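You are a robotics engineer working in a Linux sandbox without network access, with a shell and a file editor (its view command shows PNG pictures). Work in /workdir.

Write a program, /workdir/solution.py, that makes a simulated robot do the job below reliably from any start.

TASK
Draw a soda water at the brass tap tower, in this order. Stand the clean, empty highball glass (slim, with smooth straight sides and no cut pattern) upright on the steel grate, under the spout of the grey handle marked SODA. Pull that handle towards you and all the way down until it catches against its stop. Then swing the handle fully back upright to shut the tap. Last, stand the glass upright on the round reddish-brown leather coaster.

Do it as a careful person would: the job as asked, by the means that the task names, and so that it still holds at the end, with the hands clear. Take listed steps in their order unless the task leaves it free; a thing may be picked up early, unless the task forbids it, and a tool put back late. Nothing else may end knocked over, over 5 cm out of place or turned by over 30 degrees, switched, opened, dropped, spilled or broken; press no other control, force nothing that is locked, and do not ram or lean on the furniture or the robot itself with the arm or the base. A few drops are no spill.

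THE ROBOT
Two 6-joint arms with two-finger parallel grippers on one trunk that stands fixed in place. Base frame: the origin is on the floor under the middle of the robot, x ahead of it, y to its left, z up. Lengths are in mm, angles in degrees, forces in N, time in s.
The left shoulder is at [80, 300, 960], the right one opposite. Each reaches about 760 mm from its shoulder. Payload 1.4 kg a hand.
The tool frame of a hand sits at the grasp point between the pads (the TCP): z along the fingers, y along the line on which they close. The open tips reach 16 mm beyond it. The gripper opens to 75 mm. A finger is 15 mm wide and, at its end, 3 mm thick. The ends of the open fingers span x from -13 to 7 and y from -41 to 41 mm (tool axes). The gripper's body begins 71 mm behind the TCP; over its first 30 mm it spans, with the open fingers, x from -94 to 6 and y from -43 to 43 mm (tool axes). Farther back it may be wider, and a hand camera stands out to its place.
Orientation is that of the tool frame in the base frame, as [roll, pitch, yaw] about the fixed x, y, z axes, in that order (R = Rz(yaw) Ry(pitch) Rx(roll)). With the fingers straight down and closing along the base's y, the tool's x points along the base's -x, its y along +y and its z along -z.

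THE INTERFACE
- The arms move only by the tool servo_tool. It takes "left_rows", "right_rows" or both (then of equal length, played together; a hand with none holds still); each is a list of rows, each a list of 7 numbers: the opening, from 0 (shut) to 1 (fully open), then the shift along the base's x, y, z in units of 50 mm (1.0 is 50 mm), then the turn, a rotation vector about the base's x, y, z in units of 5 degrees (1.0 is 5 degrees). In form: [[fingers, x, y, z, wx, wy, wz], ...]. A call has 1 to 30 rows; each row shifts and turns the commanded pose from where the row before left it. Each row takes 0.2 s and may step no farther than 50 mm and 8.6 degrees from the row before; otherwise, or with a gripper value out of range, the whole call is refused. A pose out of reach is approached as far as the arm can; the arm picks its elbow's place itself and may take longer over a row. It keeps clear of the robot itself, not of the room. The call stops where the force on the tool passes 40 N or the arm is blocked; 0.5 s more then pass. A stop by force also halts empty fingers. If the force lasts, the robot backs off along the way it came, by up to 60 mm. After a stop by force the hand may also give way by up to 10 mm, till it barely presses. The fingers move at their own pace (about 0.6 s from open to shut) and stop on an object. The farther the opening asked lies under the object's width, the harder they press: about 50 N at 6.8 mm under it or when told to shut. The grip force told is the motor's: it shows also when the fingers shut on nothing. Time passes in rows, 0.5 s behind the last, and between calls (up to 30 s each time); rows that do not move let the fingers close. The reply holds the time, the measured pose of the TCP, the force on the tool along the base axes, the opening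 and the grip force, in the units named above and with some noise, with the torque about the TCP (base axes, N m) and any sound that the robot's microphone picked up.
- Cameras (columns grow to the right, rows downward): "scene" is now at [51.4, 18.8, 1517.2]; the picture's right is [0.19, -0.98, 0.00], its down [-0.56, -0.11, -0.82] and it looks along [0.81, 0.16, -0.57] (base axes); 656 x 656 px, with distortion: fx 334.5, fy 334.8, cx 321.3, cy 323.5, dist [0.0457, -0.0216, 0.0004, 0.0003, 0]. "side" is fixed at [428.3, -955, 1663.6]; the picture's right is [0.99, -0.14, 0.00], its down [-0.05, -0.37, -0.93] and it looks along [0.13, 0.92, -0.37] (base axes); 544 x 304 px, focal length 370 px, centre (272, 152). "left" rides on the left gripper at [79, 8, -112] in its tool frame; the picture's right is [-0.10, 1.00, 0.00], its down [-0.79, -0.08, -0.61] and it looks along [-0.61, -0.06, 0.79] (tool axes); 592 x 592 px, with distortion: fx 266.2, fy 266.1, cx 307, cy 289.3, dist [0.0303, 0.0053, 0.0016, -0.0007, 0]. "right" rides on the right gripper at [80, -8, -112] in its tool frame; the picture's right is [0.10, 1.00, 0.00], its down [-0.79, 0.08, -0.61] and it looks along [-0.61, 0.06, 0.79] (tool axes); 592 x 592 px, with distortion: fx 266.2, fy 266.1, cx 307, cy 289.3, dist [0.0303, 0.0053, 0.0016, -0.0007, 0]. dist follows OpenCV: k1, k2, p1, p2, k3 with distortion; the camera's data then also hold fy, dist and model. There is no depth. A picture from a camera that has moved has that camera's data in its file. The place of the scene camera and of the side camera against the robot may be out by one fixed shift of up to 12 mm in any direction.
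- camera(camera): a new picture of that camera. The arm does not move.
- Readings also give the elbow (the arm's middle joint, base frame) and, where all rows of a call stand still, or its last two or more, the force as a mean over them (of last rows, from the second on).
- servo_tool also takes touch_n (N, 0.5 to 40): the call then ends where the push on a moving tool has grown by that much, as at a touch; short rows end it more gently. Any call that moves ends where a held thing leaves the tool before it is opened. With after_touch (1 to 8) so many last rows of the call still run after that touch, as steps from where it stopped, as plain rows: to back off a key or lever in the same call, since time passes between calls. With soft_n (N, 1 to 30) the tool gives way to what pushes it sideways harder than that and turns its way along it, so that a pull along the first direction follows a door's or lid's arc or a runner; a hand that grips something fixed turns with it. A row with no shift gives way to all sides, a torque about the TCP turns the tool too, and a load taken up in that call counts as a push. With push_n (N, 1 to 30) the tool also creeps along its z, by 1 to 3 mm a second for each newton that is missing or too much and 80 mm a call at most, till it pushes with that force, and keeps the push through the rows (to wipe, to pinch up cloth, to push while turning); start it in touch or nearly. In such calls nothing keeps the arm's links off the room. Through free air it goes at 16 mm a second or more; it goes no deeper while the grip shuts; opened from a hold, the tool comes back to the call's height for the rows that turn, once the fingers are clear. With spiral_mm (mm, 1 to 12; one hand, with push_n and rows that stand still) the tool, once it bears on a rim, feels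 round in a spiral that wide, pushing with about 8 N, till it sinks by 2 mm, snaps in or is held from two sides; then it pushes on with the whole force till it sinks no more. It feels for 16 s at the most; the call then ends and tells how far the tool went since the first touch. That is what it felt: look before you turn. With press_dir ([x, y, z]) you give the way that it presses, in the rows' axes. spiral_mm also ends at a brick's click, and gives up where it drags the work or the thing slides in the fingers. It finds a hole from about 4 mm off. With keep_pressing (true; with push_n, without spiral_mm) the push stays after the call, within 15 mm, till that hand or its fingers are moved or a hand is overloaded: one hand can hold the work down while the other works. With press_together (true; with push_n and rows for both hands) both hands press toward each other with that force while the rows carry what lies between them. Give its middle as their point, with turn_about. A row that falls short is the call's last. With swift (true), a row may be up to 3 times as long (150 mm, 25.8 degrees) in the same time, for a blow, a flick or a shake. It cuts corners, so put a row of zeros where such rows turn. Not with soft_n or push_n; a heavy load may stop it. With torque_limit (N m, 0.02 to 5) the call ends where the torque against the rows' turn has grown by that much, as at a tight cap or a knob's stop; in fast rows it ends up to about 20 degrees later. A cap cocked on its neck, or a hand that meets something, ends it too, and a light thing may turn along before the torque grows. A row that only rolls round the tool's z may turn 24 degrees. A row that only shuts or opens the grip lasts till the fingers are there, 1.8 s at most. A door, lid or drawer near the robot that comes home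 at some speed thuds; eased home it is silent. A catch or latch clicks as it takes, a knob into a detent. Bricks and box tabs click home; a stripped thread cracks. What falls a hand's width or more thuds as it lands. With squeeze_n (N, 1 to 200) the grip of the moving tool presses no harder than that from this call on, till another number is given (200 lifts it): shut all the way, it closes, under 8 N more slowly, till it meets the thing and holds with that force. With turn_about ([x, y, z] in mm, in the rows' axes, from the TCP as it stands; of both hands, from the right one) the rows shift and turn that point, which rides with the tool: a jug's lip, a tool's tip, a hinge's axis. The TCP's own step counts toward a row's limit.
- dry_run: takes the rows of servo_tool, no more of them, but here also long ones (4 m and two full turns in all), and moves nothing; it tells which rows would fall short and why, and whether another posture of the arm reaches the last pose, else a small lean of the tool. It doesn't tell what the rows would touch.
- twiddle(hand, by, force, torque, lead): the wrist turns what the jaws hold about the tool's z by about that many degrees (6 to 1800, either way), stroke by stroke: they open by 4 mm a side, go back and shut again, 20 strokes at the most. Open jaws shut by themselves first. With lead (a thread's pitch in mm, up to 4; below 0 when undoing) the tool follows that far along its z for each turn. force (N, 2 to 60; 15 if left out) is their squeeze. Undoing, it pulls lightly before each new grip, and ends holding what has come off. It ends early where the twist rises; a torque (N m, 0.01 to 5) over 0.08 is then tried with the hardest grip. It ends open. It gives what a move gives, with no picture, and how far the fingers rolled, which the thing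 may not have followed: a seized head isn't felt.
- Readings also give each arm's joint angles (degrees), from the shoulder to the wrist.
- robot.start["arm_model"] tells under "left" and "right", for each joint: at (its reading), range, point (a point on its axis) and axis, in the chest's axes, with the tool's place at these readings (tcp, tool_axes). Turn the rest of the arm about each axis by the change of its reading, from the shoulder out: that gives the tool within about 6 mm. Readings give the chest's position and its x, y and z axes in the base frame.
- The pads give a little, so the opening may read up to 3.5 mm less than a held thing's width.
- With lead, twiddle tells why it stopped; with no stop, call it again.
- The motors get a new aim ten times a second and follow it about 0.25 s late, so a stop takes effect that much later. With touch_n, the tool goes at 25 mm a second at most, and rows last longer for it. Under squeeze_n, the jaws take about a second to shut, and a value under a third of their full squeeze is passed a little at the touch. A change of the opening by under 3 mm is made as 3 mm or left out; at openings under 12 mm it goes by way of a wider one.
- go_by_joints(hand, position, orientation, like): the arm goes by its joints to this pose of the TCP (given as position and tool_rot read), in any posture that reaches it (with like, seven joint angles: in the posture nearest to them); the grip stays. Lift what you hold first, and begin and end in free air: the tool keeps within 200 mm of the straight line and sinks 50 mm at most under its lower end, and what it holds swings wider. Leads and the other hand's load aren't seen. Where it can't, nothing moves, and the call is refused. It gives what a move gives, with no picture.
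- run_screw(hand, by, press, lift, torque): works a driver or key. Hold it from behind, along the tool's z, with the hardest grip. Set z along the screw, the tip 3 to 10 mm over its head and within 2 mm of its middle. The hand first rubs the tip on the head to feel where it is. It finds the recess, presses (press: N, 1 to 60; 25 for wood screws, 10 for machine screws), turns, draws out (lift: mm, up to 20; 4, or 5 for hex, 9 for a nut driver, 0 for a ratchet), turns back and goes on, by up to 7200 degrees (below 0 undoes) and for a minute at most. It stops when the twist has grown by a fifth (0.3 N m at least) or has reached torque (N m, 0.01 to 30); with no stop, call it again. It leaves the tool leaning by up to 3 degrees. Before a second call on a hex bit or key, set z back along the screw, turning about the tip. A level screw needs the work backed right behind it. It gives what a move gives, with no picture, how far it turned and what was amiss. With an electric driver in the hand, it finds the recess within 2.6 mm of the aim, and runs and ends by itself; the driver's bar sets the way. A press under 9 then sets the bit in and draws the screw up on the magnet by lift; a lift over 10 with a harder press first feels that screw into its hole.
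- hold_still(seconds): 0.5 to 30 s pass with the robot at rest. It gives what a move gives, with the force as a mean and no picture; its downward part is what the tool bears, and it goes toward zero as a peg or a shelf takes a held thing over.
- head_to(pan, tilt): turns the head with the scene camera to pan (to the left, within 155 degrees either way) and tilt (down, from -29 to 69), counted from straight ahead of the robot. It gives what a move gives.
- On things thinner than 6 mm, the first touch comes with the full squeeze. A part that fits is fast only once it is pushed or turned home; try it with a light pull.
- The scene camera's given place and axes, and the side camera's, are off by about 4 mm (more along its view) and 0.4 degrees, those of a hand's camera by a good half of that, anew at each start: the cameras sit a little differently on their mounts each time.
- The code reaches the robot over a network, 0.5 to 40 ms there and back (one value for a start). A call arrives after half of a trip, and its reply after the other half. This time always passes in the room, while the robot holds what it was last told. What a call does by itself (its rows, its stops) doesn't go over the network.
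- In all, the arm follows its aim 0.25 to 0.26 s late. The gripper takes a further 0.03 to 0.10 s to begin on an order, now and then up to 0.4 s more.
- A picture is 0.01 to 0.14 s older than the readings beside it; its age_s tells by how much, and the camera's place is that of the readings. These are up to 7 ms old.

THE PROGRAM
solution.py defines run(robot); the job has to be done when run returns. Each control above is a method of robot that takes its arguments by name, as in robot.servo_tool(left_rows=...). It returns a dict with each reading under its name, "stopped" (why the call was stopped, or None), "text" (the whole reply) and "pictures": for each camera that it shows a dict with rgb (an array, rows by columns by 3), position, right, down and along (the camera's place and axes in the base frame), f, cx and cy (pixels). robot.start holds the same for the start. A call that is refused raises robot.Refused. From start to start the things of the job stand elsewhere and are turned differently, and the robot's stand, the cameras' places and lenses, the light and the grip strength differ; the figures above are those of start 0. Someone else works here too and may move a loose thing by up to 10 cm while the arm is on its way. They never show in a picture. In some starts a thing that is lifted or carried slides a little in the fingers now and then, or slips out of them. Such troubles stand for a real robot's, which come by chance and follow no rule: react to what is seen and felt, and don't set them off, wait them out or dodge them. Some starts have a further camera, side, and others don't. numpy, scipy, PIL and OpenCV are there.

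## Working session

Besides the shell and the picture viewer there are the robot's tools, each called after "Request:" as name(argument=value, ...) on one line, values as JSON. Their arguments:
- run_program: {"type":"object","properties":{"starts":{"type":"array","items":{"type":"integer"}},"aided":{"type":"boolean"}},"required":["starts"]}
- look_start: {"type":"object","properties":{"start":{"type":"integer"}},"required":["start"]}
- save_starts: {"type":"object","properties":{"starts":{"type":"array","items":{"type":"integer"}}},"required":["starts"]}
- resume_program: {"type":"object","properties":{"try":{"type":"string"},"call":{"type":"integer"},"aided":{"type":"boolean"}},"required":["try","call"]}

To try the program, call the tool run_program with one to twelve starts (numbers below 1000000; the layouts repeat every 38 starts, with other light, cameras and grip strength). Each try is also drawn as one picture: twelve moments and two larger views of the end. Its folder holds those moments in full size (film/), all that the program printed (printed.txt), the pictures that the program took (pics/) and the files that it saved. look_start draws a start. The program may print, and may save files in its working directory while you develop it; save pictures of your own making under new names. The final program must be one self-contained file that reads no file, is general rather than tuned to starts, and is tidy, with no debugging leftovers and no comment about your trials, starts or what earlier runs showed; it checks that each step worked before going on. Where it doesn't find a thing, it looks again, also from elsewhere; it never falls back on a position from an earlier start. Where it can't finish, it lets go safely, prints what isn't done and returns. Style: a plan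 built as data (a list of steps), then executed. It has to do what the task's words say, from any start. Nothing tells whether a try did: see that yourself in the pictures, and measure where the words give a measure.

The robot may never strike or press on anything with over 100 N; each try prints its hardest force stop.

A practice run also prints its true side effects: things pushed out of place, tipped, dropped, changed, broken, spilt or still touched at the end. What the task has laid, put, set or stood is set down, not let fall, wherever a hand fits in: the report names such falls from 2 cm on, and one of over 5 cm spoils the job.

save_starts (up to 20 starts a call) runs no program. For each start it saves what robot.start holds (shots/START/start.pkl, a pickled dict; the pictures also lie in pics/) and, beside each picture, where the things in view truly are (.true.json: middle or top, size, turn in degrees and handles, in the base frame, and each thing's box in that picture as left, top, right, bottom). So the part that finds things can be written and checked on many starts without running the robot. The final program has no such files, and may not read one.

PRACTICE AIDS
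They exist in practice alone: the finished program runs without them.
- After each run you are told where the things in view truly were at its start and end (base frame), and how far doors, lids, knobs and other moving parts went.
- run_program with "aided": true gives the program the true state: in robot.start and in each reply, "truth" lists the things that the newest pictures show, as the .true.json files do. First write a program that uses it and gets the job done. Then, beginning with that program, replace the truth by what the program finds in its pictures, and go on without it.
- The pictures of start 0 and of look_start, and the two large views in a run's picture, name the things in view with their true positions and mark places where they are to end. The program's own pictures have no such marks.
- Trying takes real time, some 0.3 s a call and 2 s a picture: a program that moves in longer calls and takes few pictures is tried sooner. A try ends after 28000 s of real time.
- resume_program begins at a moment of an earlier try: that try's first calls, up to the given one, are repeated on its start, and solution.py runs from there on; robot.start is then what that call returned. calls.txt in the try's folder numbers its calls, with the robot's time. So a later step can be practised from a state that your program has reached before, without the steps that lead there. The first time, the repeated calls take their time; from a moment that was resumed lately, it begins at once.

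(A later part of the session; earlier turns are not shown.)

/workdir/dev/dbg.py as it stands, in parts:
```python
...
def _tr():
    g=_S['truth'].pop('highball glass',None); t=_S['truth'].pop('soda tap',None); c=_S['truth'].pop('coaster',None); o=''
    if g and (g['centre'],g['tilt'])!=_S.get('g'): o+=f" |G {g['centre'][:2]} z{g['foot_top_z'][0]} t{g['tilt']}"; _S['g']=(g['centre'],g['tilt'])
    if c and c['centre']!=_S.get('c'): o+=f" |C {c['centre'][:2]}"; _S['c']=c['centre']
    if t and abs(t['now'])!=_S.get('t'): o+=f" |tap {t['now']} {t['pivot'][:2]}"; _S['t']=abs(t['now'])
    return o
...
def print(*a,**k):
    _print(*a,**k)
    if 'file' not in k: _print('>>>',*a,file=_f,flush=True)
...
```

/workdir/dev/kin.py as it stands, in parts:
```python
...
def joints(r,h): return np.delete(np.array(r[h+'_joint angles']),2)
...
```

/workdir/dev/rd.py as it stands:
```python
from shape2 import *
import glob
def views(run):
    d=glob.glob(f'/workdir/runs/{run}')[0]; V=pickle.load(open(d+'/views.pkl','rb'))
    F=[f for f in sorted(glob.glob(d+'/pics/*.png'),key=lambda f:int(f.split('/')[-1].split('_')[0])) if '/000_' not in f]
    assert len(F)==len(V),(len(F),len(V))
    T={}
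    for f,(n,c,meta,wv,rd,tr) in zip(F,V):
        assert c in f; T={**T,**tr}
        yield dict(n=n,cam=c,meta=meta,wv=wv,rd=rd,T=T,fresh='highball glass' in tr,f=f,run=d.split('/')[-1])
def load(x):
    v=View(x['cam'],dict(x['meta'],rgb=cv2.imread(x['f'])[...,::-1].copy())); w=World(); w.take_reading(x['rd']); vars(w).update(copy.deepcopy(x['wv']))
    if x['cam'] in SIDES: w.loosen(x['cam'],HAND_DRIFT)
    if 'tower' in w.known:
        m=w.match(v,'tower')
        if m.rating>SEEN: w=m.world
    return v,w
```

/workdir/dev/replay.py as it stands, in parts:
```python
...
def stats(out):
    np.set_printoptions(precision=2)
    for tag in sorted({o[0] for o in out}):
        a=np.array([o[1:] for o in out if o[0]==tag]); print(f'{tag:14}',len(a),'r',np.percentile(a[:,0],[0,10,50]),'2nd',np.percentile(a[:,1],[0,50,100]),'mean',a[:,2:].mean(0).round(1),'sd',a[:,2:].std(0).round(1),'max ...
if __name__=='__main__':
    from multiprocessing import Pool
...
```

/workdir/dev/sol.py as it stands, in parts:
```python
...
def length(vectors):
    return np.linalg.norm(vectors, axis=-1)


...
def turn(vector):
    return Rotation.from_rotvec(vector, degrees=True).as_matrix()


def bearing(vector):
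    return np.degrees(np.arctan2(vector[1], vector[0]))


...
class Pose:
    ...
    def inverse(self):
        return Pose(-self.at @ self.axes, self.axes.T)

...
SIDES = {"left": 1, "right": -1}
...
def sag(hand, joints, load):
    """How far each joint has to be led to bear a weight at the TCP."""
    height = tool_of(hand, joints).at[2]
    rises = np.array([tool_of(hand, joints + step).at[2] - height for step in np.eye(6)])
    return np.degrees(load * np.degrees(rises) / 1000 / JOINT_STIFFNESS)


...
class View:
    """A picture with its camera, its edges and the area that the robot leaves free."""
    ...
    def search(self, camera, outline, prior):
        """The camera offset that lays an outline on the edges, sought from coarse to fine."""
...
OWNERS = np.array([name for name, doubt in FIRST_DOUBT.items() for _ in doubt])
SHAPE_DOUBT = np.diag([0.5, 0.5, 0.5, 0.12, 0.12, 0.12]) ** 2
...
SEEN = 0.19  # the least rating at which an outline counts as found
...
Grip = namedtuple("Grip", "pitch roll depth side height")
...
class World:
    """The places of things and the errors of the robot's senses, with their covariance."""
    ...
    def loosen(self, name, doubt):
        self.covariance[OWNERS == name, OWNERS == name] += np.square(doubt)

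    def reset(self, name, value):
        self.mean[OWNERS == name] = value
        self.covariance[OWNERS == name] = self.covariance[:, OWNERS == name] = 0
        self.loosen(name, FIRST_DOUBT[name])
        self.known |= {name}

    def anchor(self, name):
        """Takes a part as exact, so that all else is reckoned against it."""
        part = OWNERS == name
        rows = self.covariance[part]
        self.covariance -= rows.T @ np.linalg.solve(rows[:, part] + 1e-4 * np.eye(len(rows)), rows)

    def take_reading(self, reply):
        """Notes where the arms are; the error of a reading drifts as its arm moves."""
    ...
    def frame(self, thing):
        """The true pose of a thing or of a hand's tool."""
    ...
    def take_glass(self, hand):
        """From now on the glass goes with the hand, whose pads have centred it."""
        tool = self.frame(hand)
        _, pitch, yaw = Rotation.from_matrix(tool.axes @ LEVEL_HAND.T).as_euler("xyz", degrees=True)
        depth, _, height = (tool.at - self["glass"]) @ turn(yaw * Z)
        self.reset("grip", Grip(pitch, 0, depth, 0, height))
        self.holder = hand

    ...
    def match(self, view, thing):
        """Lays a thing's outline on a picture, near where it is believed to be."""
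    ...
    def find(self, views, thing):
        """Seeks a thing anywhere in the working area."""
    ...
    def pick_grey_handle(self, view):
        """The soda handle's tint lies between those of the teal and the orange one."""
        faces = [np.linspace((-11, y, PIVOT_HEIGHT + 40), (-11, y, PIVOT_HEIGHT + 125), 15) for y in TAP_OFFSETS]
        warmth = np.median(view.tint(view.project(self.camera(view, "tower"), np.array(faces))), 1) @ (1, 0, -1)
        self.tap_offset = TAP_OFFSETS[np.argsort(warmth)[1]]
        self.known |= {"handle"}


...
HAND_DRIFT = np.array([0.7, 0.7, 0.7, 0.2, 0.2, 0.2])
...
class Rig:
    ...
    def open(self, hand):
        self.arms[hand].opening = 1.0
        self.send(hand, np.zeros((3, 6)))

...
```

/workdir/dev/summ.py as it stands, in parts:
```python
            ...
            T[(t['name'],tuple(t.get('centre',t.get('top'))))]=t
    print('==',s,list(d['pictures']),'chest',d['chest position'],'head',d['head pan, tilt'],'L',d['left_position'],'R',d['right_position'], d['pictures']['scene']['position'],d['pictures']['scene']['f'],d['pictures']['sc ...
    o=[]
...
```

View /tmp/o.png

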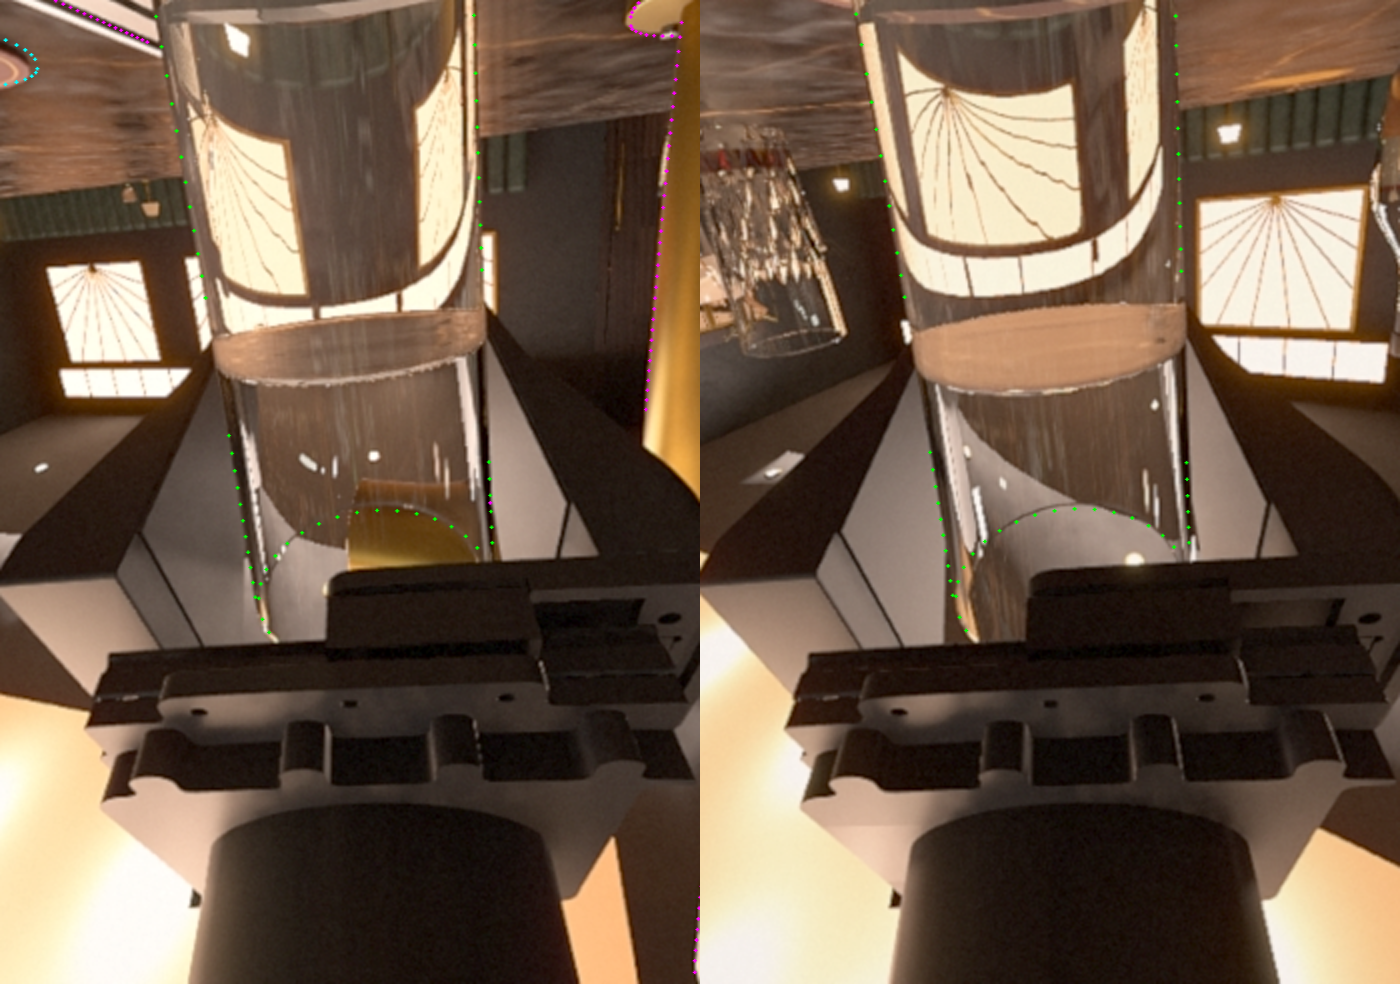

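```bash
cd /workdir/dev; cat > rp2.py <<'EOF'
"""fast replay with variants; metric: believed (glass - goal) against the true one"""
from rd import *
import sol
def replay(a):
    run,VAR=a
    X_=list(views(run)); W=[World() for _ in VAR]; outs=[[] for _ in VAR]; prev=[]; load=0; full=False
    for k,x in enumerate(X_):
      if run=='012_start49' and x['n']>88: break
      c=x['cam']; T=x['T']; old=x['wv']; v=View(c,dict(x['meta'],rgb=cv2.imread(x['f'])[...,::-1].copy())); g=T['highball glass']
      piv=np.r_[T['soda tap']['pivot'][:2],950]; gt=np.r_[g['centre'][:2],g['foot_top_z'][0]]-piv; ct=np.r_[T['coaster']['centre'][:2],950]-piv
      prev=prev[-2:]+[v]; full=full or x['rd']['left_position'][2]>1300
      names=[p.name for p in prev[-3:]]; ns=[y['n'] for y in X_[k-2:k+1]]
      for j,P in enumerate(VAR):
        P={**dict(flex=0,loose=4,fr=29.6,nudge=1.5,drift=1,handc=1,pitch=3,shape=1),**P}; w=W[j]; out=outs[j]; sol.FOOT_RADIUS=P['fr']; sol.SHAPE_DOUBT=SHAPE_DOUBT*P['shape']**2
        if old['holder'] and not w.holder:
            h=old['holder']; w.take_glass(h); w.loosen(h,P['loose']*HAND_DRIFT); w.mean[OWNERS==h+' joints']-=P['flex']*sag(h,w.joints[h],4.6 if full else 2.8)
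        if w.holder and not old['holder']:
            h=w.holder; w.loosen(h,P['loose']*HAND_DRIFT); w.mean[OWNERS==h+' joints']+=P['flex']*sag(h,w.joints[h],4.6 if full else 2.8); w.holder=None; w.reset('glass',w.frame('tower')(gt+(-3,1,0)))
        w.take_reading(x['rd'])
        if k<2: W[j]=w.match(v,c).world; continue
        if k==2:
            if j==0: w=w.find([v],'tower').world; w.pick_grey_handle(v)
            else: w=copy.deepcopy(W[0])
            W[j]=w; continue
        if c in SIDES: w.loosen(c,HAND_DRIFT*P['drift'])
        rest=c in SIDES and w.joints[c][1]<-28 and w.joints[c][3]>45
        rel=lambda p:w.frame('tower').inverse()(p)
        def acc(m):
            nonlocal w
            if m.rating>SEEN: w=m.world
            return m
        def track(vs,t):
            sol.NUDGE=(P['nudge'],P['nudge'],0) if t=='coaster' else (1.5,1.5,0)
            return acc(w.track(vs,t,None if t in w.known else w.frame('tower')((gt if t=='glass' else ct)+(1,-2,0))))
        near=c in SIDES and not rest and not w.holder and w.frame(c).at[2]<1200
        if near: w.loosen('glass',(2.5,2.5,0)); mg=acc(w.match(v,'glass'))
        acc(w.match(v,'tower'))
        if k<6 and c=='right': w.anchor('tower')
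        if names==['scene','left','right'] and ns[2]-ns[0]==2 and k>4:
            m=track(prev,'glass'); out.append(('look glass',m.rating,0,*(rel(w['glass'])-gt))); m=track(prev,'coaster'); out.append(('look coaster',m.rating,0,*(rel(w['coaster'])-ct)))
            if length(gt-ct)<30: out.append(('final look',m.rating,0,*(rel(w['glass'])-gt-rel(w['coaster'])+ct)))
        elif c=='scene' and w.holder:
            m=track([v,prev[-2]][:1+P['handc']],'coaster')
            if not X_[k+1]['wv']['holder'] and length(gt-ct)<30:
                f=w.frame('glass'); R=turn(bearing(f.axes[:,0])*Z); e=rel(f(72.5*Z))-(np.r_[g['centre'][:2],np.mean(g['foot_top_z'])]-piv); ec=rel(w['coaster'])-ct
                out.append(('PLACE',m.rating,0,*((e-ec)@R))); out.append(('PLACE coaster',m.rating,0,*(ec@R))); out.append(('PLACE glass',m.rating,0,*(e@R)))
        elif c==w.holder:
            w.loosen('grip',Grip(P['pitch'],.3,3,.2,5)); m=acc(w.match(v,'glass')); f=w.frame('glass'); e=rel(f(72.5*Z))-(np.r_[g['centre'][:2],np.mean(g['foot_top_z'])]-piv); e=e@turn(bearing(f.axes[:,0])*Z)
            out.append(('held',m.rating,np.degrees(np.arccos(f.axes[2,2]))-g['tilt'],*e))
        elif near:
            m=track([v],'coaster'); R=turn(bearing(w.frame(c).axes[:,2])*Z); e=(rel(w['glass'])-gt)@R; d=length((w.frame(c).at-w['glass'])[:2])
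            out.append((f'stand{min(int(d/60+.5),2)}',mg.rating,0,*e))
            if length(gt-ct)<30: out.append(('final close',m.rating,0,*(e-(rel(w['coaster'])-ct)@R)))
        elif c in SIDES and not rest: acc(w.match(v,'handle'))
        W[j]=w
    return outs
def stats(out,tags=None):
    np.set_printoptions(precision=2)
    for tag in tags or sorted({o[0] for o in out}):
        a=np.array([o[1:] for o in out if o[0]==tag]); print(f'  {tag:14}',len(a),'r',np.percentile(a[:,0],[0,50]),'mean',a[:,2:].mean(0).round(1),'sd',a[:,2:].std(0).round(1),'max',abs(a[:,2:]).max(0).round(1))
if __name__=='__main__':
    from multiprocessing import Pool
    runs=[d.split('/')[-1] for d in sorted(glob.glob('/workdir/runs/'+sys.argv[1]))]; VAR=eval(sys.argv[2])
    R=Pool(2).map(replay,[(r,VAR) for r in runs],1); pickle.dump((runs,VAR,R),open('/tmp/rp2.pkl','wb'))
    for j,P in enumerate(VAR): print(P); stats(sum([r[j] for r in R],[]),sys.argv[3].split(',') if len(sys.argv)>3 else None)
EOF
time OMP_NUM_THREADS=1 python rp2.py '01[23]*' '[{},dict(flex=.1,loose=1),dict(flex=.1,loose=1,nudge=.3),dict(flex=.1,loose=1,nudge=.3,handc=0),dict(flex=.1,loose=1,nudge=.3,fr=30.1)]' 'PLACE,PLACE coaster,PLACE glass,final look,held,stand0'
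```

```text
{}
  PLACE          15 r [0.11 0.32] mean [-2.6  0.4 -0.1] sd [3.  3.3 2.5] max [ 9.5 11.1  5. ]
  PLACE coaster  15 r [0.11 0.32] mean [-0.7  0.7  0.1] sd [2.1 1.4 0.1] max [4.  3.1 0.3]
  PLACE glass    15 r [0.11 0.32] mean [-3.3  1.1  0. ] sd [2.  3.5 2.5] max [ 8.5 13.2  5. ]
  final look     15 r [0.18 0.42] mean [-0.5  0.  -0. ] sd [3.4 1.6 0.2] max [7.7 3.8 0.5]
  held           176 r [0.15 0.29] mean [-2.3 -0.3  1.5] sd [2.7 2.2 4.7] max [ 8.4 13.2 44.9]
  stand0         36 r [0.21 0.27] mean [-0.9 -0.2  0.4] sd [3.  2.1 0.4] max [9.6 4.9 1.4]
{'flex': 0.1, 'loose': 1}
  PLACE          15 r [0.11 0.31] mean [-2.7  0.5 -0.1] sd [3.2 3.3 2.4] max [12.1 11.1  5.9]
  PLACE coaster  15 r [0.11 0.31] mean [-0.5  0.7  0.1] sd [2.6 1.4 0.1] max [6.9 3.  0.3]
  PLACE glass    15 r [0.11 0.31] mean [-3.3  1.2 -0.1] sd [1.5 3.4 2.4] max [ 5.3 13.1  6. ]
  final look     15 r [0.19 0.42] mean [-0.3  0.2  0.1] sd [2.5 1.1 0.2] max [4.2 2.9 0.5]
  held           176 r [0.14 0.29] mean [-2.1 -0.3  0.8] sd [3.  2.1 4.4] max [12.6 13.1 40. ]
  stand0         36 r [0.2  0.27] mean [-0.7 -0.2  0.4] sd [3.1 2.1 0.4] max [9.6 4.9 1.4]
{'flex': 0.1, 'loose': 1, 'nudge': 0.3}
  PLACE          15 r [0.11 0.32] mean [-3.2  1.2 -0. ] sd [2.1 3.4 2.5] max [ 7.9 12.1  5.9]
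  PLACE coaster  15 r [0.11 0.32] mean [-0.3  0.1  0.1] sd [1.6 1.2 0.1] max [3.3 2.5 0.4]
  PLACE glass    15 r [0.11 0.32] mean [-3.5  1.3  0.1] sd [1.5 3.4 2.5] max [ 7.3 13.2  5.9]
  final look     15 r [0.2  0.44] mean [-0.6  0.6  0. ] sd [1.8 1.1 0.2] max [4.1 3.  0.4]
  held           176 r [0.14 0.29] mean [-2.2 -0.2  0.8] sd [3.1 2.  4.6] max [12.7 13.2 44.5]
  stand0         36 r [0.21 0.27] mean [-0.7 -0.2  0.4] sd [3.2 2.  0.4] max [10.9  5.2  1.4]
{'flex': 0.1, 'loose': 1, 'nudge': 0.3, 'handc': 0}
  PLACE          15 r [0.11 0.31] mean [-3.2  0.9  0.6] sd [2.2 3.5 2.7] max [ 7.4 12.1  5.9]
  PLACE coaster  15 r [0.11 0.31] mean [-0.4  0.2  0.1] sd [1.5 1.1 0.1] max [3.  2.  0.4]
  PLACE glass    15 r [0.11 0.31] mean [-3.6  1.1  0.7] sd [1.6 3.6 2.8] max [ 6.9 13.2  5.9]
  final look     15 r [0.2  0.45] mean [-0.7  0.5  0.1] sd [1.9 1.2 0.2] max [4.1 2.7 0.4]
  held           176 r [0.14 0.29] mean [-2.2 -0.2  0.9] sd [3.1 2.1 4.6] max [12.7 13.2 44.5]
  stand0         36 r [0.21 0.27] mean [-0.7 -0.2  0.4] sd [3.2 2.  0.4] max [10.9  5.2  1.4]
{'flex': 0.1, 'loose': 1, 'nudge': 0.3, 'fr': 30.1}
  PLACE          15 r [0.11 0.32] mean [-2.2  1.4 -0.2] sd [2.3 3.4 2.6] max [ 7.  12.1  6.3]
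  PLACE coaster  15 r [0.11 0.32] mean [-0.3 -0.   0.1] sd [1.7 1.2 0.1] max [3.3 2.5 0.4]
  PLACE glass    15 r [0.11 0.32] mean [-2.5  1.3 -0.1] sd [1.6 3.4 2.6] max [ 6.5 13.2  6.3]
  final look     15 r [0.21 0.44] mean [-0.1  0.4  0.1] sd [1.8 1.  0.1] max [3.8 2.9 0.4]
  held           176 r [0.15 0.29] mean [-1.7 -0.3  0.7] sd [2.3 2.  4.4] max [ 6.5 13.2 39.8]
  stand0         36 r [0.21 0.27] mean [-0.8 -0.3  0.4] sd [2.7 1.8 0.4] max [7.1 4.9 1.3]
real	6m25.315s
user	11m4.482s
sys	0m8.638s
```

```bash
cd /workdir/dev; python - <<'EOF'
s=open('rp2.py').read()
s=s.replace("dict(flex=0,loose=4,fr=29.6,nudge=1.5,","dict(flex=.1,loose=1,fr=30.1,rr=32.5,nudge=.3,").replace("sol.FOOT_RADIUS=P['fr'];","sol.FOOT_RADIUS=P['fr']; sol.RIM_RADIUS=P['rr'];")
s=s.replace("if not X_[k+1]['wv']['holder'] and length(gt-ct)<30:","if not X_[k+1]['wv']['holder'] and length(gt-ct)<30 and (x['fresh'] or X_[k-1]['fresh']):").replace("            out.append(('held'","            if x['fresh']: out.append(('held'")
open('rp2.py','w').write(s)
EOF
time OMP_NUM_THREADS=1 python rp2.py '01[23]*' '[{},dict(fr=30.6),dict(fr=30.6,rr=33),dict(fr=30.2,rr=33),dict(drift=.5),dict(shape=2),dict(nudge=0)]' 'PLACE,PLACE glass,final look,look glass,held,stand0,stand1'
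```

```text
{}
  PLACE          15 r [0.11 0.32] mean [-2.2  1.4 -0.2] sd [2.3 3.4 2.6] max [ 7.  12.1  6.3]
  PLACE glass    15 r [0.11 0.32] mean [-2.5  1.3 -0.1] sd [1.6 3.4 2.6] max [ 6.5 13.2  6.3]
  final look     15 r [0.21 0.44] mean [-0.1  0.4  0.1] sd [1.8 1.  0.1] max [3.8 2.9 0.4]
  look glass     67 r [0.25 0.31] mean [-0.7 -0.2  0.3] sd [1.1 1.  0.2] max [2.9 2.3 0.7]
  held           176 r [0.15 0.29] mean [-1.7 -0.3  0.7] sd [2.3 2.  4.4] max [ 6.5 13.2 39.8]
  stand0         36 r [0.21 0.27] mean [-0.8 -0.3  0.4] sd [2.7 1.8 0.4] max [7.1 4.9 1.3]
  stand1         68 r [0.22 0.29] mean [-1.  -0.1  0.3] sd [2.2 1.5 0.3] max [6.6 3.7 1.2]
{'fr': 30.6}
  PLACE          15 r [0.11 0.32] mean [-1.   1.5 -0.6] sd [2.  3.3 2.6] max [ 5.2 12.1  6.5]
  PLACE glass    15 r [0.11 0.32] mean [-1.3  1.5 -0.5] sd [1.2 3.4 2.6] max [ 3.4 13.2  6.5]
  final look     15 r [0.2  0.44] mean [0.2 0.5 0.1] sd [1.8 1.  0.1] max [3.4 2.7 0.4]
  look glass     67 r [0.24 0.31] mean [-0.4 -0.2  0.3] sd [1.1 1.  0.2] max [2.7 2.3 0.7]
  held           176 r [0.17 0.29] mean [-0.8 -0.3  0.4] sd [2.  2.1 4.1] max [ 5.7 13.2 39.6]
  stand0         36 r [0.23 0.28] mean [-0.1 -0.2  0.4] sd [2.2 1.9 0.4] max [6.6 4.8 1.6]
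  stand1         68 r [0.21 0.29] mean [-0.4 -0.1  0.3] sd [2.  1.5 0.3] max [6.9 3.7 1.4]
{'fr': 30.6, 'rr': 33}
  PLACE          15 r [0.11 0.31] mean [-0.2  1.6  0.6] sd [2.3 3.3 3.3] max [ 5.5 12.2  9.3]
  PLACE glass    15 r [0.11 0.31] mean [-0.4  1.5  0.7] sd [1.4 3.4 3.2] max [ 2.8 13.2  9.3]
  final look     15 r [0.19 0.44] mean [0.8 0.7 0.1] sd [1.9 0.9 0.2] max [4.1 2.6 0.6]
  look glass     67 r [0.25 0.3 ] mean [-0.1 -0.2  0.3] sd [1.1 1.1 0.2] max [2.6 2.5 0.7]
  held           176 r [0.16 0.3 ] mean [ 0.3 -0.2  1.4] sd [2.6 2.1 4.3] max [ 8.8 13.2 39.6]
  stand0         36 r [0.2  0.28] mean [ 0.2 -0.2  0.4] sd [2.  1.9 0.4] max [5.5 3.8 1.4]
  stand1         68 r [0.21 0.28] mean [ 0.2 -0.   0.3] sd [2.  1.6 0.3] max [6.9 3.2 1.3]
{'fr': 30.2, 'rr': 33}
  PLACE          15 r [0.11 0.32] mean [-1.2  1.6  0.2] sd [2.1 3.4 2.2] max [ 6.2 12.5  7. ]
  PLACE glass    15 r [0.11 0.32] mean [-1.5  1.5  0.3] sd [1.1 3.5 2.2] max [ 3.2 13.4  7. ]
  final look     15 r [0.19 0.44] mean [0.4 0.6 0.1] sd [2.  0.9 0.2] max [3.9 2.7 0.6]
  look glass     67 r [0.25 0.3 ] mean [-0.3 -0.1  0.2] sd [1.2 1.  0.2] max [3.6 2.  0.6]
  held           176 r [0.16 0.3 ] mean [-0.6 -0.2  1.2] sd [2.2 2.1 4. ] max [ 7.5 13.4 39.6]
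  stand0         36 r [0.22 0.28] mean [-0.2 -0.1  0.4] sd [2.2 1.9 0.4] max [6.5 4.  1.6]
  stand1         68 r [0.21 0.29] mean [-0.3  0.   0.3] sd [2.  1.6 0.3] max [6.8 4.  1.3]
{'drift': 0.5}
  PLACE          15 r [0.11 0.32] mean [-2.   1.4 -0.1] sd [2.2 3.3 2.5] max [ 6.3 12.   5.8]
  PLACE glass    15 r [0.11 0.32] mean [-2.4  1.3  0. ] sd [1.6 3.4 2.6] max [ 6.1 13.1  5.9]
  final look     15 r [0.19 0.44] mean [-0.5  0.6  0. ] sd [1.8 1.  0.2] max [3.6 2.8 0.4]
  look glass     67 r [0.25 0.31] mean [-0.8 -0.2  0.3] sd [1.2 1.1 0.2] max [4.  2.4 0.6]
  held           176 r [0.14 0.29] mean [-1.5 -0.3  0.6] sd [2.3 2.  4.3] max [ 6.5 13.1 39.2]
  stand0         36 r [0.22 0.27] mean [-0.6 -0.2  0.4] sd [2.5 1.9 0.4] max [7.  5.  1.4]
  stand1         68 r [0.21 0.29] mean [-1.2 -0.1  0.3] sd [2.2 1.5 0.3] max [6.6 4.  1.3]
{'shape': 2}
  PLACE          15 r [0.11 0.32] mean [-2.7  1.7 -0.1] sd [2.5 2.9 2.5] max [ 8.5 10.   5.4]
  PLACE glass    15 r [0.11 0.32] mean [-2.4  1.1 -0.1] sd [1.4 2.8 2.5] max [ 5.2 10.   5.4]
  final look     15 r [0.2  0.46] mean [-0.4  0.6  0.1] sd [1.8 1.1 0.1] max [3.6 3.3 0.2]
  look glass     67 r [0.24 0.31] mean [-0.7 -0.4  0.2] sd [1.2 0.8 0.1] max [3.5 2.  0.4]
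  held           176 r [0.13 0.29] mean [-1.9 -0.3  0.5] sd [2.2 2.  4. ] max [ 6.9 10.  38.9]
  stand0         36 r [0.21 0.28] mean [-0.9 -0.3  0.3] sd [2.5 2.  0.2] max [5.7 5.7 0.7]
  stand1         68 r [0.22 0.29] mean [-1.  -0.1  0.2] sd [2.5 1.6 0.2] max [9.8 4.2 0.6]
{'nudge': 0}
  PLACE          15 r [0.11 0.32] mean [-2.1  1.6 -0.2] sd [2.2 3.3 2.5] max [ 6.7 12.   6.3]
  PLACE glass    15 r [0.11 0.32] mean [-2.4  1.5 -0.1] sd [1.5 3.4 2.5] max [ 5.1 12.9  6.3]
  final look     15 r [0.2  0.44] mean [-0.1  0.5  0.1] sd [1.8 1.  0.2] max [3.7 2.5 0.4]
  look glass     67 r [0.25 0.31] mean [-0.7 -0.2  0.3] sd [1.2 1.  0.2] max [3.  2.3 0.6]
  held           176 r [0.15 0.29] mean [-1.7 -0.3  0.7] sd [2.4 2.  4.3] max [ 6.6 12.9 39.6]
  stand0         36 r [0.21 0.27] mean [-0.7 -0.3  0.4] sd [2.7 1.9 0.3] max [7.1 5.  1.2]
  stand1         68 r [0.22 0.29] mean [-1.1 -0.1  0.3] sd [2.2 1.5 0.3] max [6.6 3.8 1.2]
real	7m47.294s
user	14m18.659s
sys	0m9.314s
```

```bash
cd /workdir; grep -v "  try " runs/013_start101/log.txt | cut -c1-170 | grep -v "tower .* e \[" | grep -B9 -A12 "== put_aside"
```

```text
     glass 0.26 s0.7 mid [545.1 189.9] z 965.5 t 5.3 grip [15.7 -0.7 10.3 -0.6 81.9]
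#27 38.0 l n3 at [ 556.  192. 1064.] err [2.7 0.9 4.1] 0.5 q3 114 F[ 6. -1. -1.] w60.1 glass [546.3 193.1 981.6] W3.0
#28 39.2 l n3 at [ 549.  212. 1060.] err [-0.2 -0.3 -0.7] 0.2 q3 117 F[ 5. -3. -3.] w60.1 glass [538.4 213.  977.6] W2.8
#29 40.3 l n3 at [ 543.  234. 1060.] err [-0.7  0.3 -0. ] 0.3 q3 119 F[ 4. -2. -1.] w60.1 glass [533.  234.  978.2] W2.5
#30 PIC left |G [522.0, 233.0] z969.0 t3
     glass 0.29 s0.7 mid [532.4 233.6] z 978.2 t 1.0 grip [14.7 -0.6 10.1 -0.8 81.2]
#31 42.0 l n3 at [ 539.  257. 1059.] err [-0.2  1.   0. ] 0.3 q3 122 F[ 4. -2. -0.] w60.1 glass [528.8 257.5 977.9] W2.6
#32 43.5 l n2 at [ 537.  276. 1075.] err [ 2.3 -1.7 16.6] 2.9 q3 123 F[ 2.  0. -0.] w61.1 glass [531.3 276.1 993.4] W1.2
>>> Trying again: the glass has slipped.
== put_aside left
#34 PIC left |G [517.0, 275.0] z962.0 t1
     glass 0.27 s0.6 mid [522.7 274.9] z 966.7 t 3.5 grip [  8.6   0.4  11.7  -1.6 110.4]
== set_down left
#35 47.6 l relax at [ 537.6  274.2 1075.6] F[-4.  0. -2.] w61.1 glass [519.7 272.6 966. ] W0.0
#36 48.9 l open at [ 537.8  274.5 1076. ] F[-5.  1. -2.] w75.0
#37 52.1 l n13 at [ 411.  273. 1098.] err [2.9 0.2 2.3] 0.6 q3 137 F[ 3. -0.  3.] w75.0
#38 55.9 l n16 at [ 314.  292. 1165.] err [-0.6 -0.9 -2.2] 0.7 q3 99 F[-1. -3. -2.] w75.0
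#39 PIC scene |G [519.0, 274.0] z962.0 t0
#40 PIC left
#41 PIC right
     FIND glass 0.29 [524.  273.5 962.1]
     FIND coaster 0.64 [603.7 -15.  950.1]
--
#49 72.3 l n1 at [ 466.  264. 1044.] err [ 0.5 -0.4  0.1] 0.2 q3 131 F[-4.  1. -1.] w75.0
#50 74.3 l n7 at [ 528.  274. 1045.] err [-2.   0.1  0.4] 0.2 q3 120 F[-4. -1. -1.] w75.0
#51 PIC left
     glass 0.29 s0.8 [524.8 272.9 962.1]
#52 75.5 l n1 at [ 530.  274. 1043.] err [0.7 0.2 0. ] 0.4 q3 119 F[-5.  1. -1.] w75.0
#53 77.1 l close at [ 532.   273.4 1046.9] F[-3.  0. -0.] w61.1
#54 78.4 l n4 at [ 532.  275. 1058.] err [ 0.6  1.1 -5.3] 0.7 q3 116 F[-2.  0. -6.] w61.1 glass [523.  273.9 973.5] W1.4
== carry grate [515.1 320.7 962. ] 3 1.62
>>> Trying again: the glass has slipped.
== put_aside left
#56 PIC left |G [518.0, 276.0] z970.0 t1
     glass 0.29 s0.7 mid [520.3 274.1] z 971.9 t 1.0 grip [19.4  0.2 10.5 -0.3 85.3]
== set_down left
#57 82.5 l relax at [ 527.2  275.7 1047.8] F[-3.  0. -1.] w61.1 glass [512.4 274.6 963.1] W1.4
#58 85.1 l relax at [ 527.2  276.  1046.6] F[-3. -0. -1.] w61.1 glass [512.3 275.  962. ] W0.0
#59 86.4 l open at [ 527.5  275.9 1047.4] F[-2. -0. -2.] w75.0
#60 89.6 l n13 at [ 401.  257. 1070.] err [2.2 1.3 3.4] 0.6 q3 131 F[ 3. -0.  1.] w75.0
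#61 94.3 l n21 at [ 309.  293. 1169.] err [-2.1 -1.5  2.4] 0.6 q3 99 F[ 1. -2.  2.] w75.0
#62 PIC scene |G [513.0, 277.0] z962.0 t0
#63 PIC left
#64 PIC right
     FIND glass 0.30 [518.2 276.2 962.2]
--
== carry coaster [602.  -14.5 954.2] -30 1.84
#140 PIC left |G [518.0, 323.0] z975.0 t0
     glass 0.31 s0.7 mid [517.2 322.7] z 977.0 t 2.3 grip [18.  -0.8  9.   0.4 81.4]
#141 PIC scene
     FIND coaster 0.38 [601.8 -14.6 950.2]
#142 209.8 l n2 at [ 528.  325. 1062.] err [-0.7  0.7  2.5] 0.4 q3 120 F[ 2.  1. -4.] w60.8 glass [519.3 324.2 980.3] W4.9
#143 210.9 l n3 at [ 526.  302. 1058.] err [-0.5 -0.8 -0.5] 0.1 q3 121 F[ 5.  0. -5.] w60.8 glass [516.6 301.3 977.1] W4.9
#144 212.6 l n3 at [ 527.  282. 1083.] err [ 1.8  0.8 24.4] 4.6 q3 121 F[0. 2. 0.] w62.3 glass [ 524.4  280.9 1001. ] W2.0
>>> Trying again: the glass has slipped.
== put_aside left
#146 PIC left |G [519.0, 283.0] z962.0 t0
     glass 0.32 s0.7 mid [516.9 282.6] z 963.7 t 2.3 grip [ 10.9  -1.5   8.4  -0.1 121.2]
== set_down left
#147 216.7 l relax at [ 527.   282.1 1084.1] F[-2.  1.  0.] w62.3 glass [513.6 283.  963.3] W0.1
#148 218.0 l open at [ 527.   282.1 1084.1] F[-1.  1. -1.] w75.0
#149 221.2 l n13 at [ 399.  283. 1107.] err [ 2.  -0.5  3.2] 0.6 q3 134 F[ 2.  2. -1.] w75.0
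#150 224.8 l n15 at [ 311.  299. 1166.] err [-0.2  1.2 -2.3] 0.7 q3 99 F[-1. -3. -3.] w75.0
#151 PIC scene
#152 PIC left
#153 PIC right
     FIND glass 0.31 [522.3 282.2 962.3]
     FIND coaster 0.64 [601.3 -14.4 950.2]
```

```bash
cd /workdir; python - <<'EOF'
import re,glob,numpy as np
E=[]
for f in sorted(glob.glob('runs/013*/log.txt')):
    full=False; prev=None
    for l in open(f):
        if 'open_tap' in l: full=True
        m=re.search(r' err \[([^\]]*)\] ([\d.]+) .* W(-?[\d.]+)',l)
        if m:
            e=[float(x) for x in m[1].split()]; W=float(m[3]); E.append((full,e[2],float(m[2]),W,W-prev if prev is not None else np.nan)); prev=W
        if '== pick' in l: prev=None
E=np.array(E)
for fu in (0,1):
    a=E[E[:,0]==fu]; print(fu,np.sort(a[:,1])[[0,1,2,-6,-5,-4,-3,-2,-1]],np.sort(a[:,2])[-6:],np.sort(a[:,3])[:6])
    b=a[~np.isnan(a[:,4])&(a[:,1]<12)]; print(np.polyfit(b[:,1],b[:,4],1),np.corrcoef(b[:,1],b[:,4])[0,1])
EOF
grep -v "  try " runs/013_start49/log.txt | cut -c1-170 | grep " W" | head -16
```

```text
0 [-6.  -5.3 -5.3  5.7  6.2  6.2  6.7  6.9 16.6] [0.9 0.9 1.  1.1 1.1 2.9] [1.2 1.4 1.5 1.7 1.8 1.8]
[ 0.06882842 -0.02238667] 0.36143710503098603
1 [-10.6  -7.2  -7.    6.    6.4   7.7  11.1  12.2  24.4] [0.9 0.9 1.  1.2 1.3 4.6] [2.  3.3 3.5 3.6 3.6 3.7]
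[-0.01137315  0.04947742] -0.0621518359620109
#24 35.0 l n4 at [ 500.  -52. 1041.] err [ 0.7 -0.8 -5.3] 0.4 q3 95 F[-1.  1. -6.] w63.0 glass [493.4 -47.  960.1] W2.3
#26 36.4 l n2 at [ 504.  -53. 1048.] err [1.1 0.2 0.9] 0.4 q3 95 F[ 3. -2. -3.] w63.0 glass [498.5 -48.2 966.2] W3.4
#27 37.6 l n3 at [ 509.  -32. 1049.] err [-0.2 -0.8  2.2] 0.4 q3 98 F[ 2. -1. -2.] w63.0 glass [503.  -28.4 967.8] W3.2
#28 38.8 l n3 at [ 514.   -7. 1053.] err [-0.9  0.5  1.3] 0.6 q3 100 F[ 4. -3. -4.] w63.0 glass [509.   -3.  971.1] W2.4
#30 40.4 l n3 at [ 523.   14. 1052.] err [ 1.4 -0.9  1. ] 0.5 q3 101 F[ 5. -3. -2.] w62.1 glass [515.8  16.7 970.9] W3.4
#31 41.6 l n3 at [ 527.   38. 1060.] err [-0.3  1.  -0.4] 0.2 q3 103 F[ 1. -1. -4.] w62.1 glass [521.   41.7 978.1] W2.5
#32 42.7 l n3 at [ 535.   61. 1059.] err [1.2 0.7 0.4] 0.2 q3 104 F[ 4. -2. -2.] w62.1 glass [528.   64.4 977.8] W2.5
#34 44.4 l n3 at [ 540.   83. 1059.] err [-0.6 -0.4 -2.1] 0.5 q3 103 F[ 3. -2. -3.] w62.1 glass [532.5  86.  975.9] W1.7
#35 45.5 l n3 at [ 546.  107. 1060.] err [-0.2  0.2 -0.7] 0.4 q3 103 F[ 4. -3. -2.] w62.1 glass [538.4 109.3 977.3] W2.0
#36 46.7 l n3 at [ 554.  127. 1067.] err [ 0.9 -2.   5.6] 0.7 q3 103 F[ 5. -2. -1.] w62.1 glass [546.7 128.9 983.6] W2.7
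#38 48.4 l n3 at [ 561.  151. 1060.] err [-1.5  0.   2.6] 0.2 q3 105 F[ 3. -0. -0.] w62.1 glass [549.1 154.1 980.4] W3.1
#39 49.6 l n3 at [ 567.  173. 1057.] err [-1.3  0.1 -1.1] 0.1 q3 106 F[-2.  0. -1.] w62.1 glass [555.  176.1 977. ] W3.0
#41 50.9 l n1 at [ 568.  174. 1054.] err [0.7 1.1 4.3] 0.4 q3 107 F[1. 0. 1.] w62.1 glass [557.3 177.  974.1] W3.3
#42 51.6 l n1 at [ 569.  173. 1049.] err [ 0.7 -0.3 -1.7] 0.2 q3 108 F[ 0. -0.  0.] w62.1 glass [557.5 175.8 968.7] W2.8
#44 53.1 l n2 at [ 569.  174. 1047.] err [1.4 0.7 3.9] 0.5 q3 108 F[-0. -0.  0.] w62.1 glass [558.4 176.6 966.9] W2.8
#45 55.7 l relax at [ 568.5  173.3 1046.4] F[-1. -0.  1.] w62.1 glass [558.1 176.  966. ] W-0.2
```

```bash
cd /workdir; python - <<'EOF'
import pickle
L=pickle.load(open('runs/006_start0/log.pkl','rb'))
print(L[3][0],list(L[3][1].keys())); print(L[3][1]['text'][:600])
EOF
sed -n '143,147p' runs/013_start101/calls.txt | cut -c1-400
```

```text
right ['stopped', 'text', 'taken', 'truth', 'pictures']
taken
143 210.9 s servo_tool
144 212.6 s servo_tool
145 213.6 s hold_still
146 213.7 s camera
147 216.7 s servo_tool
```

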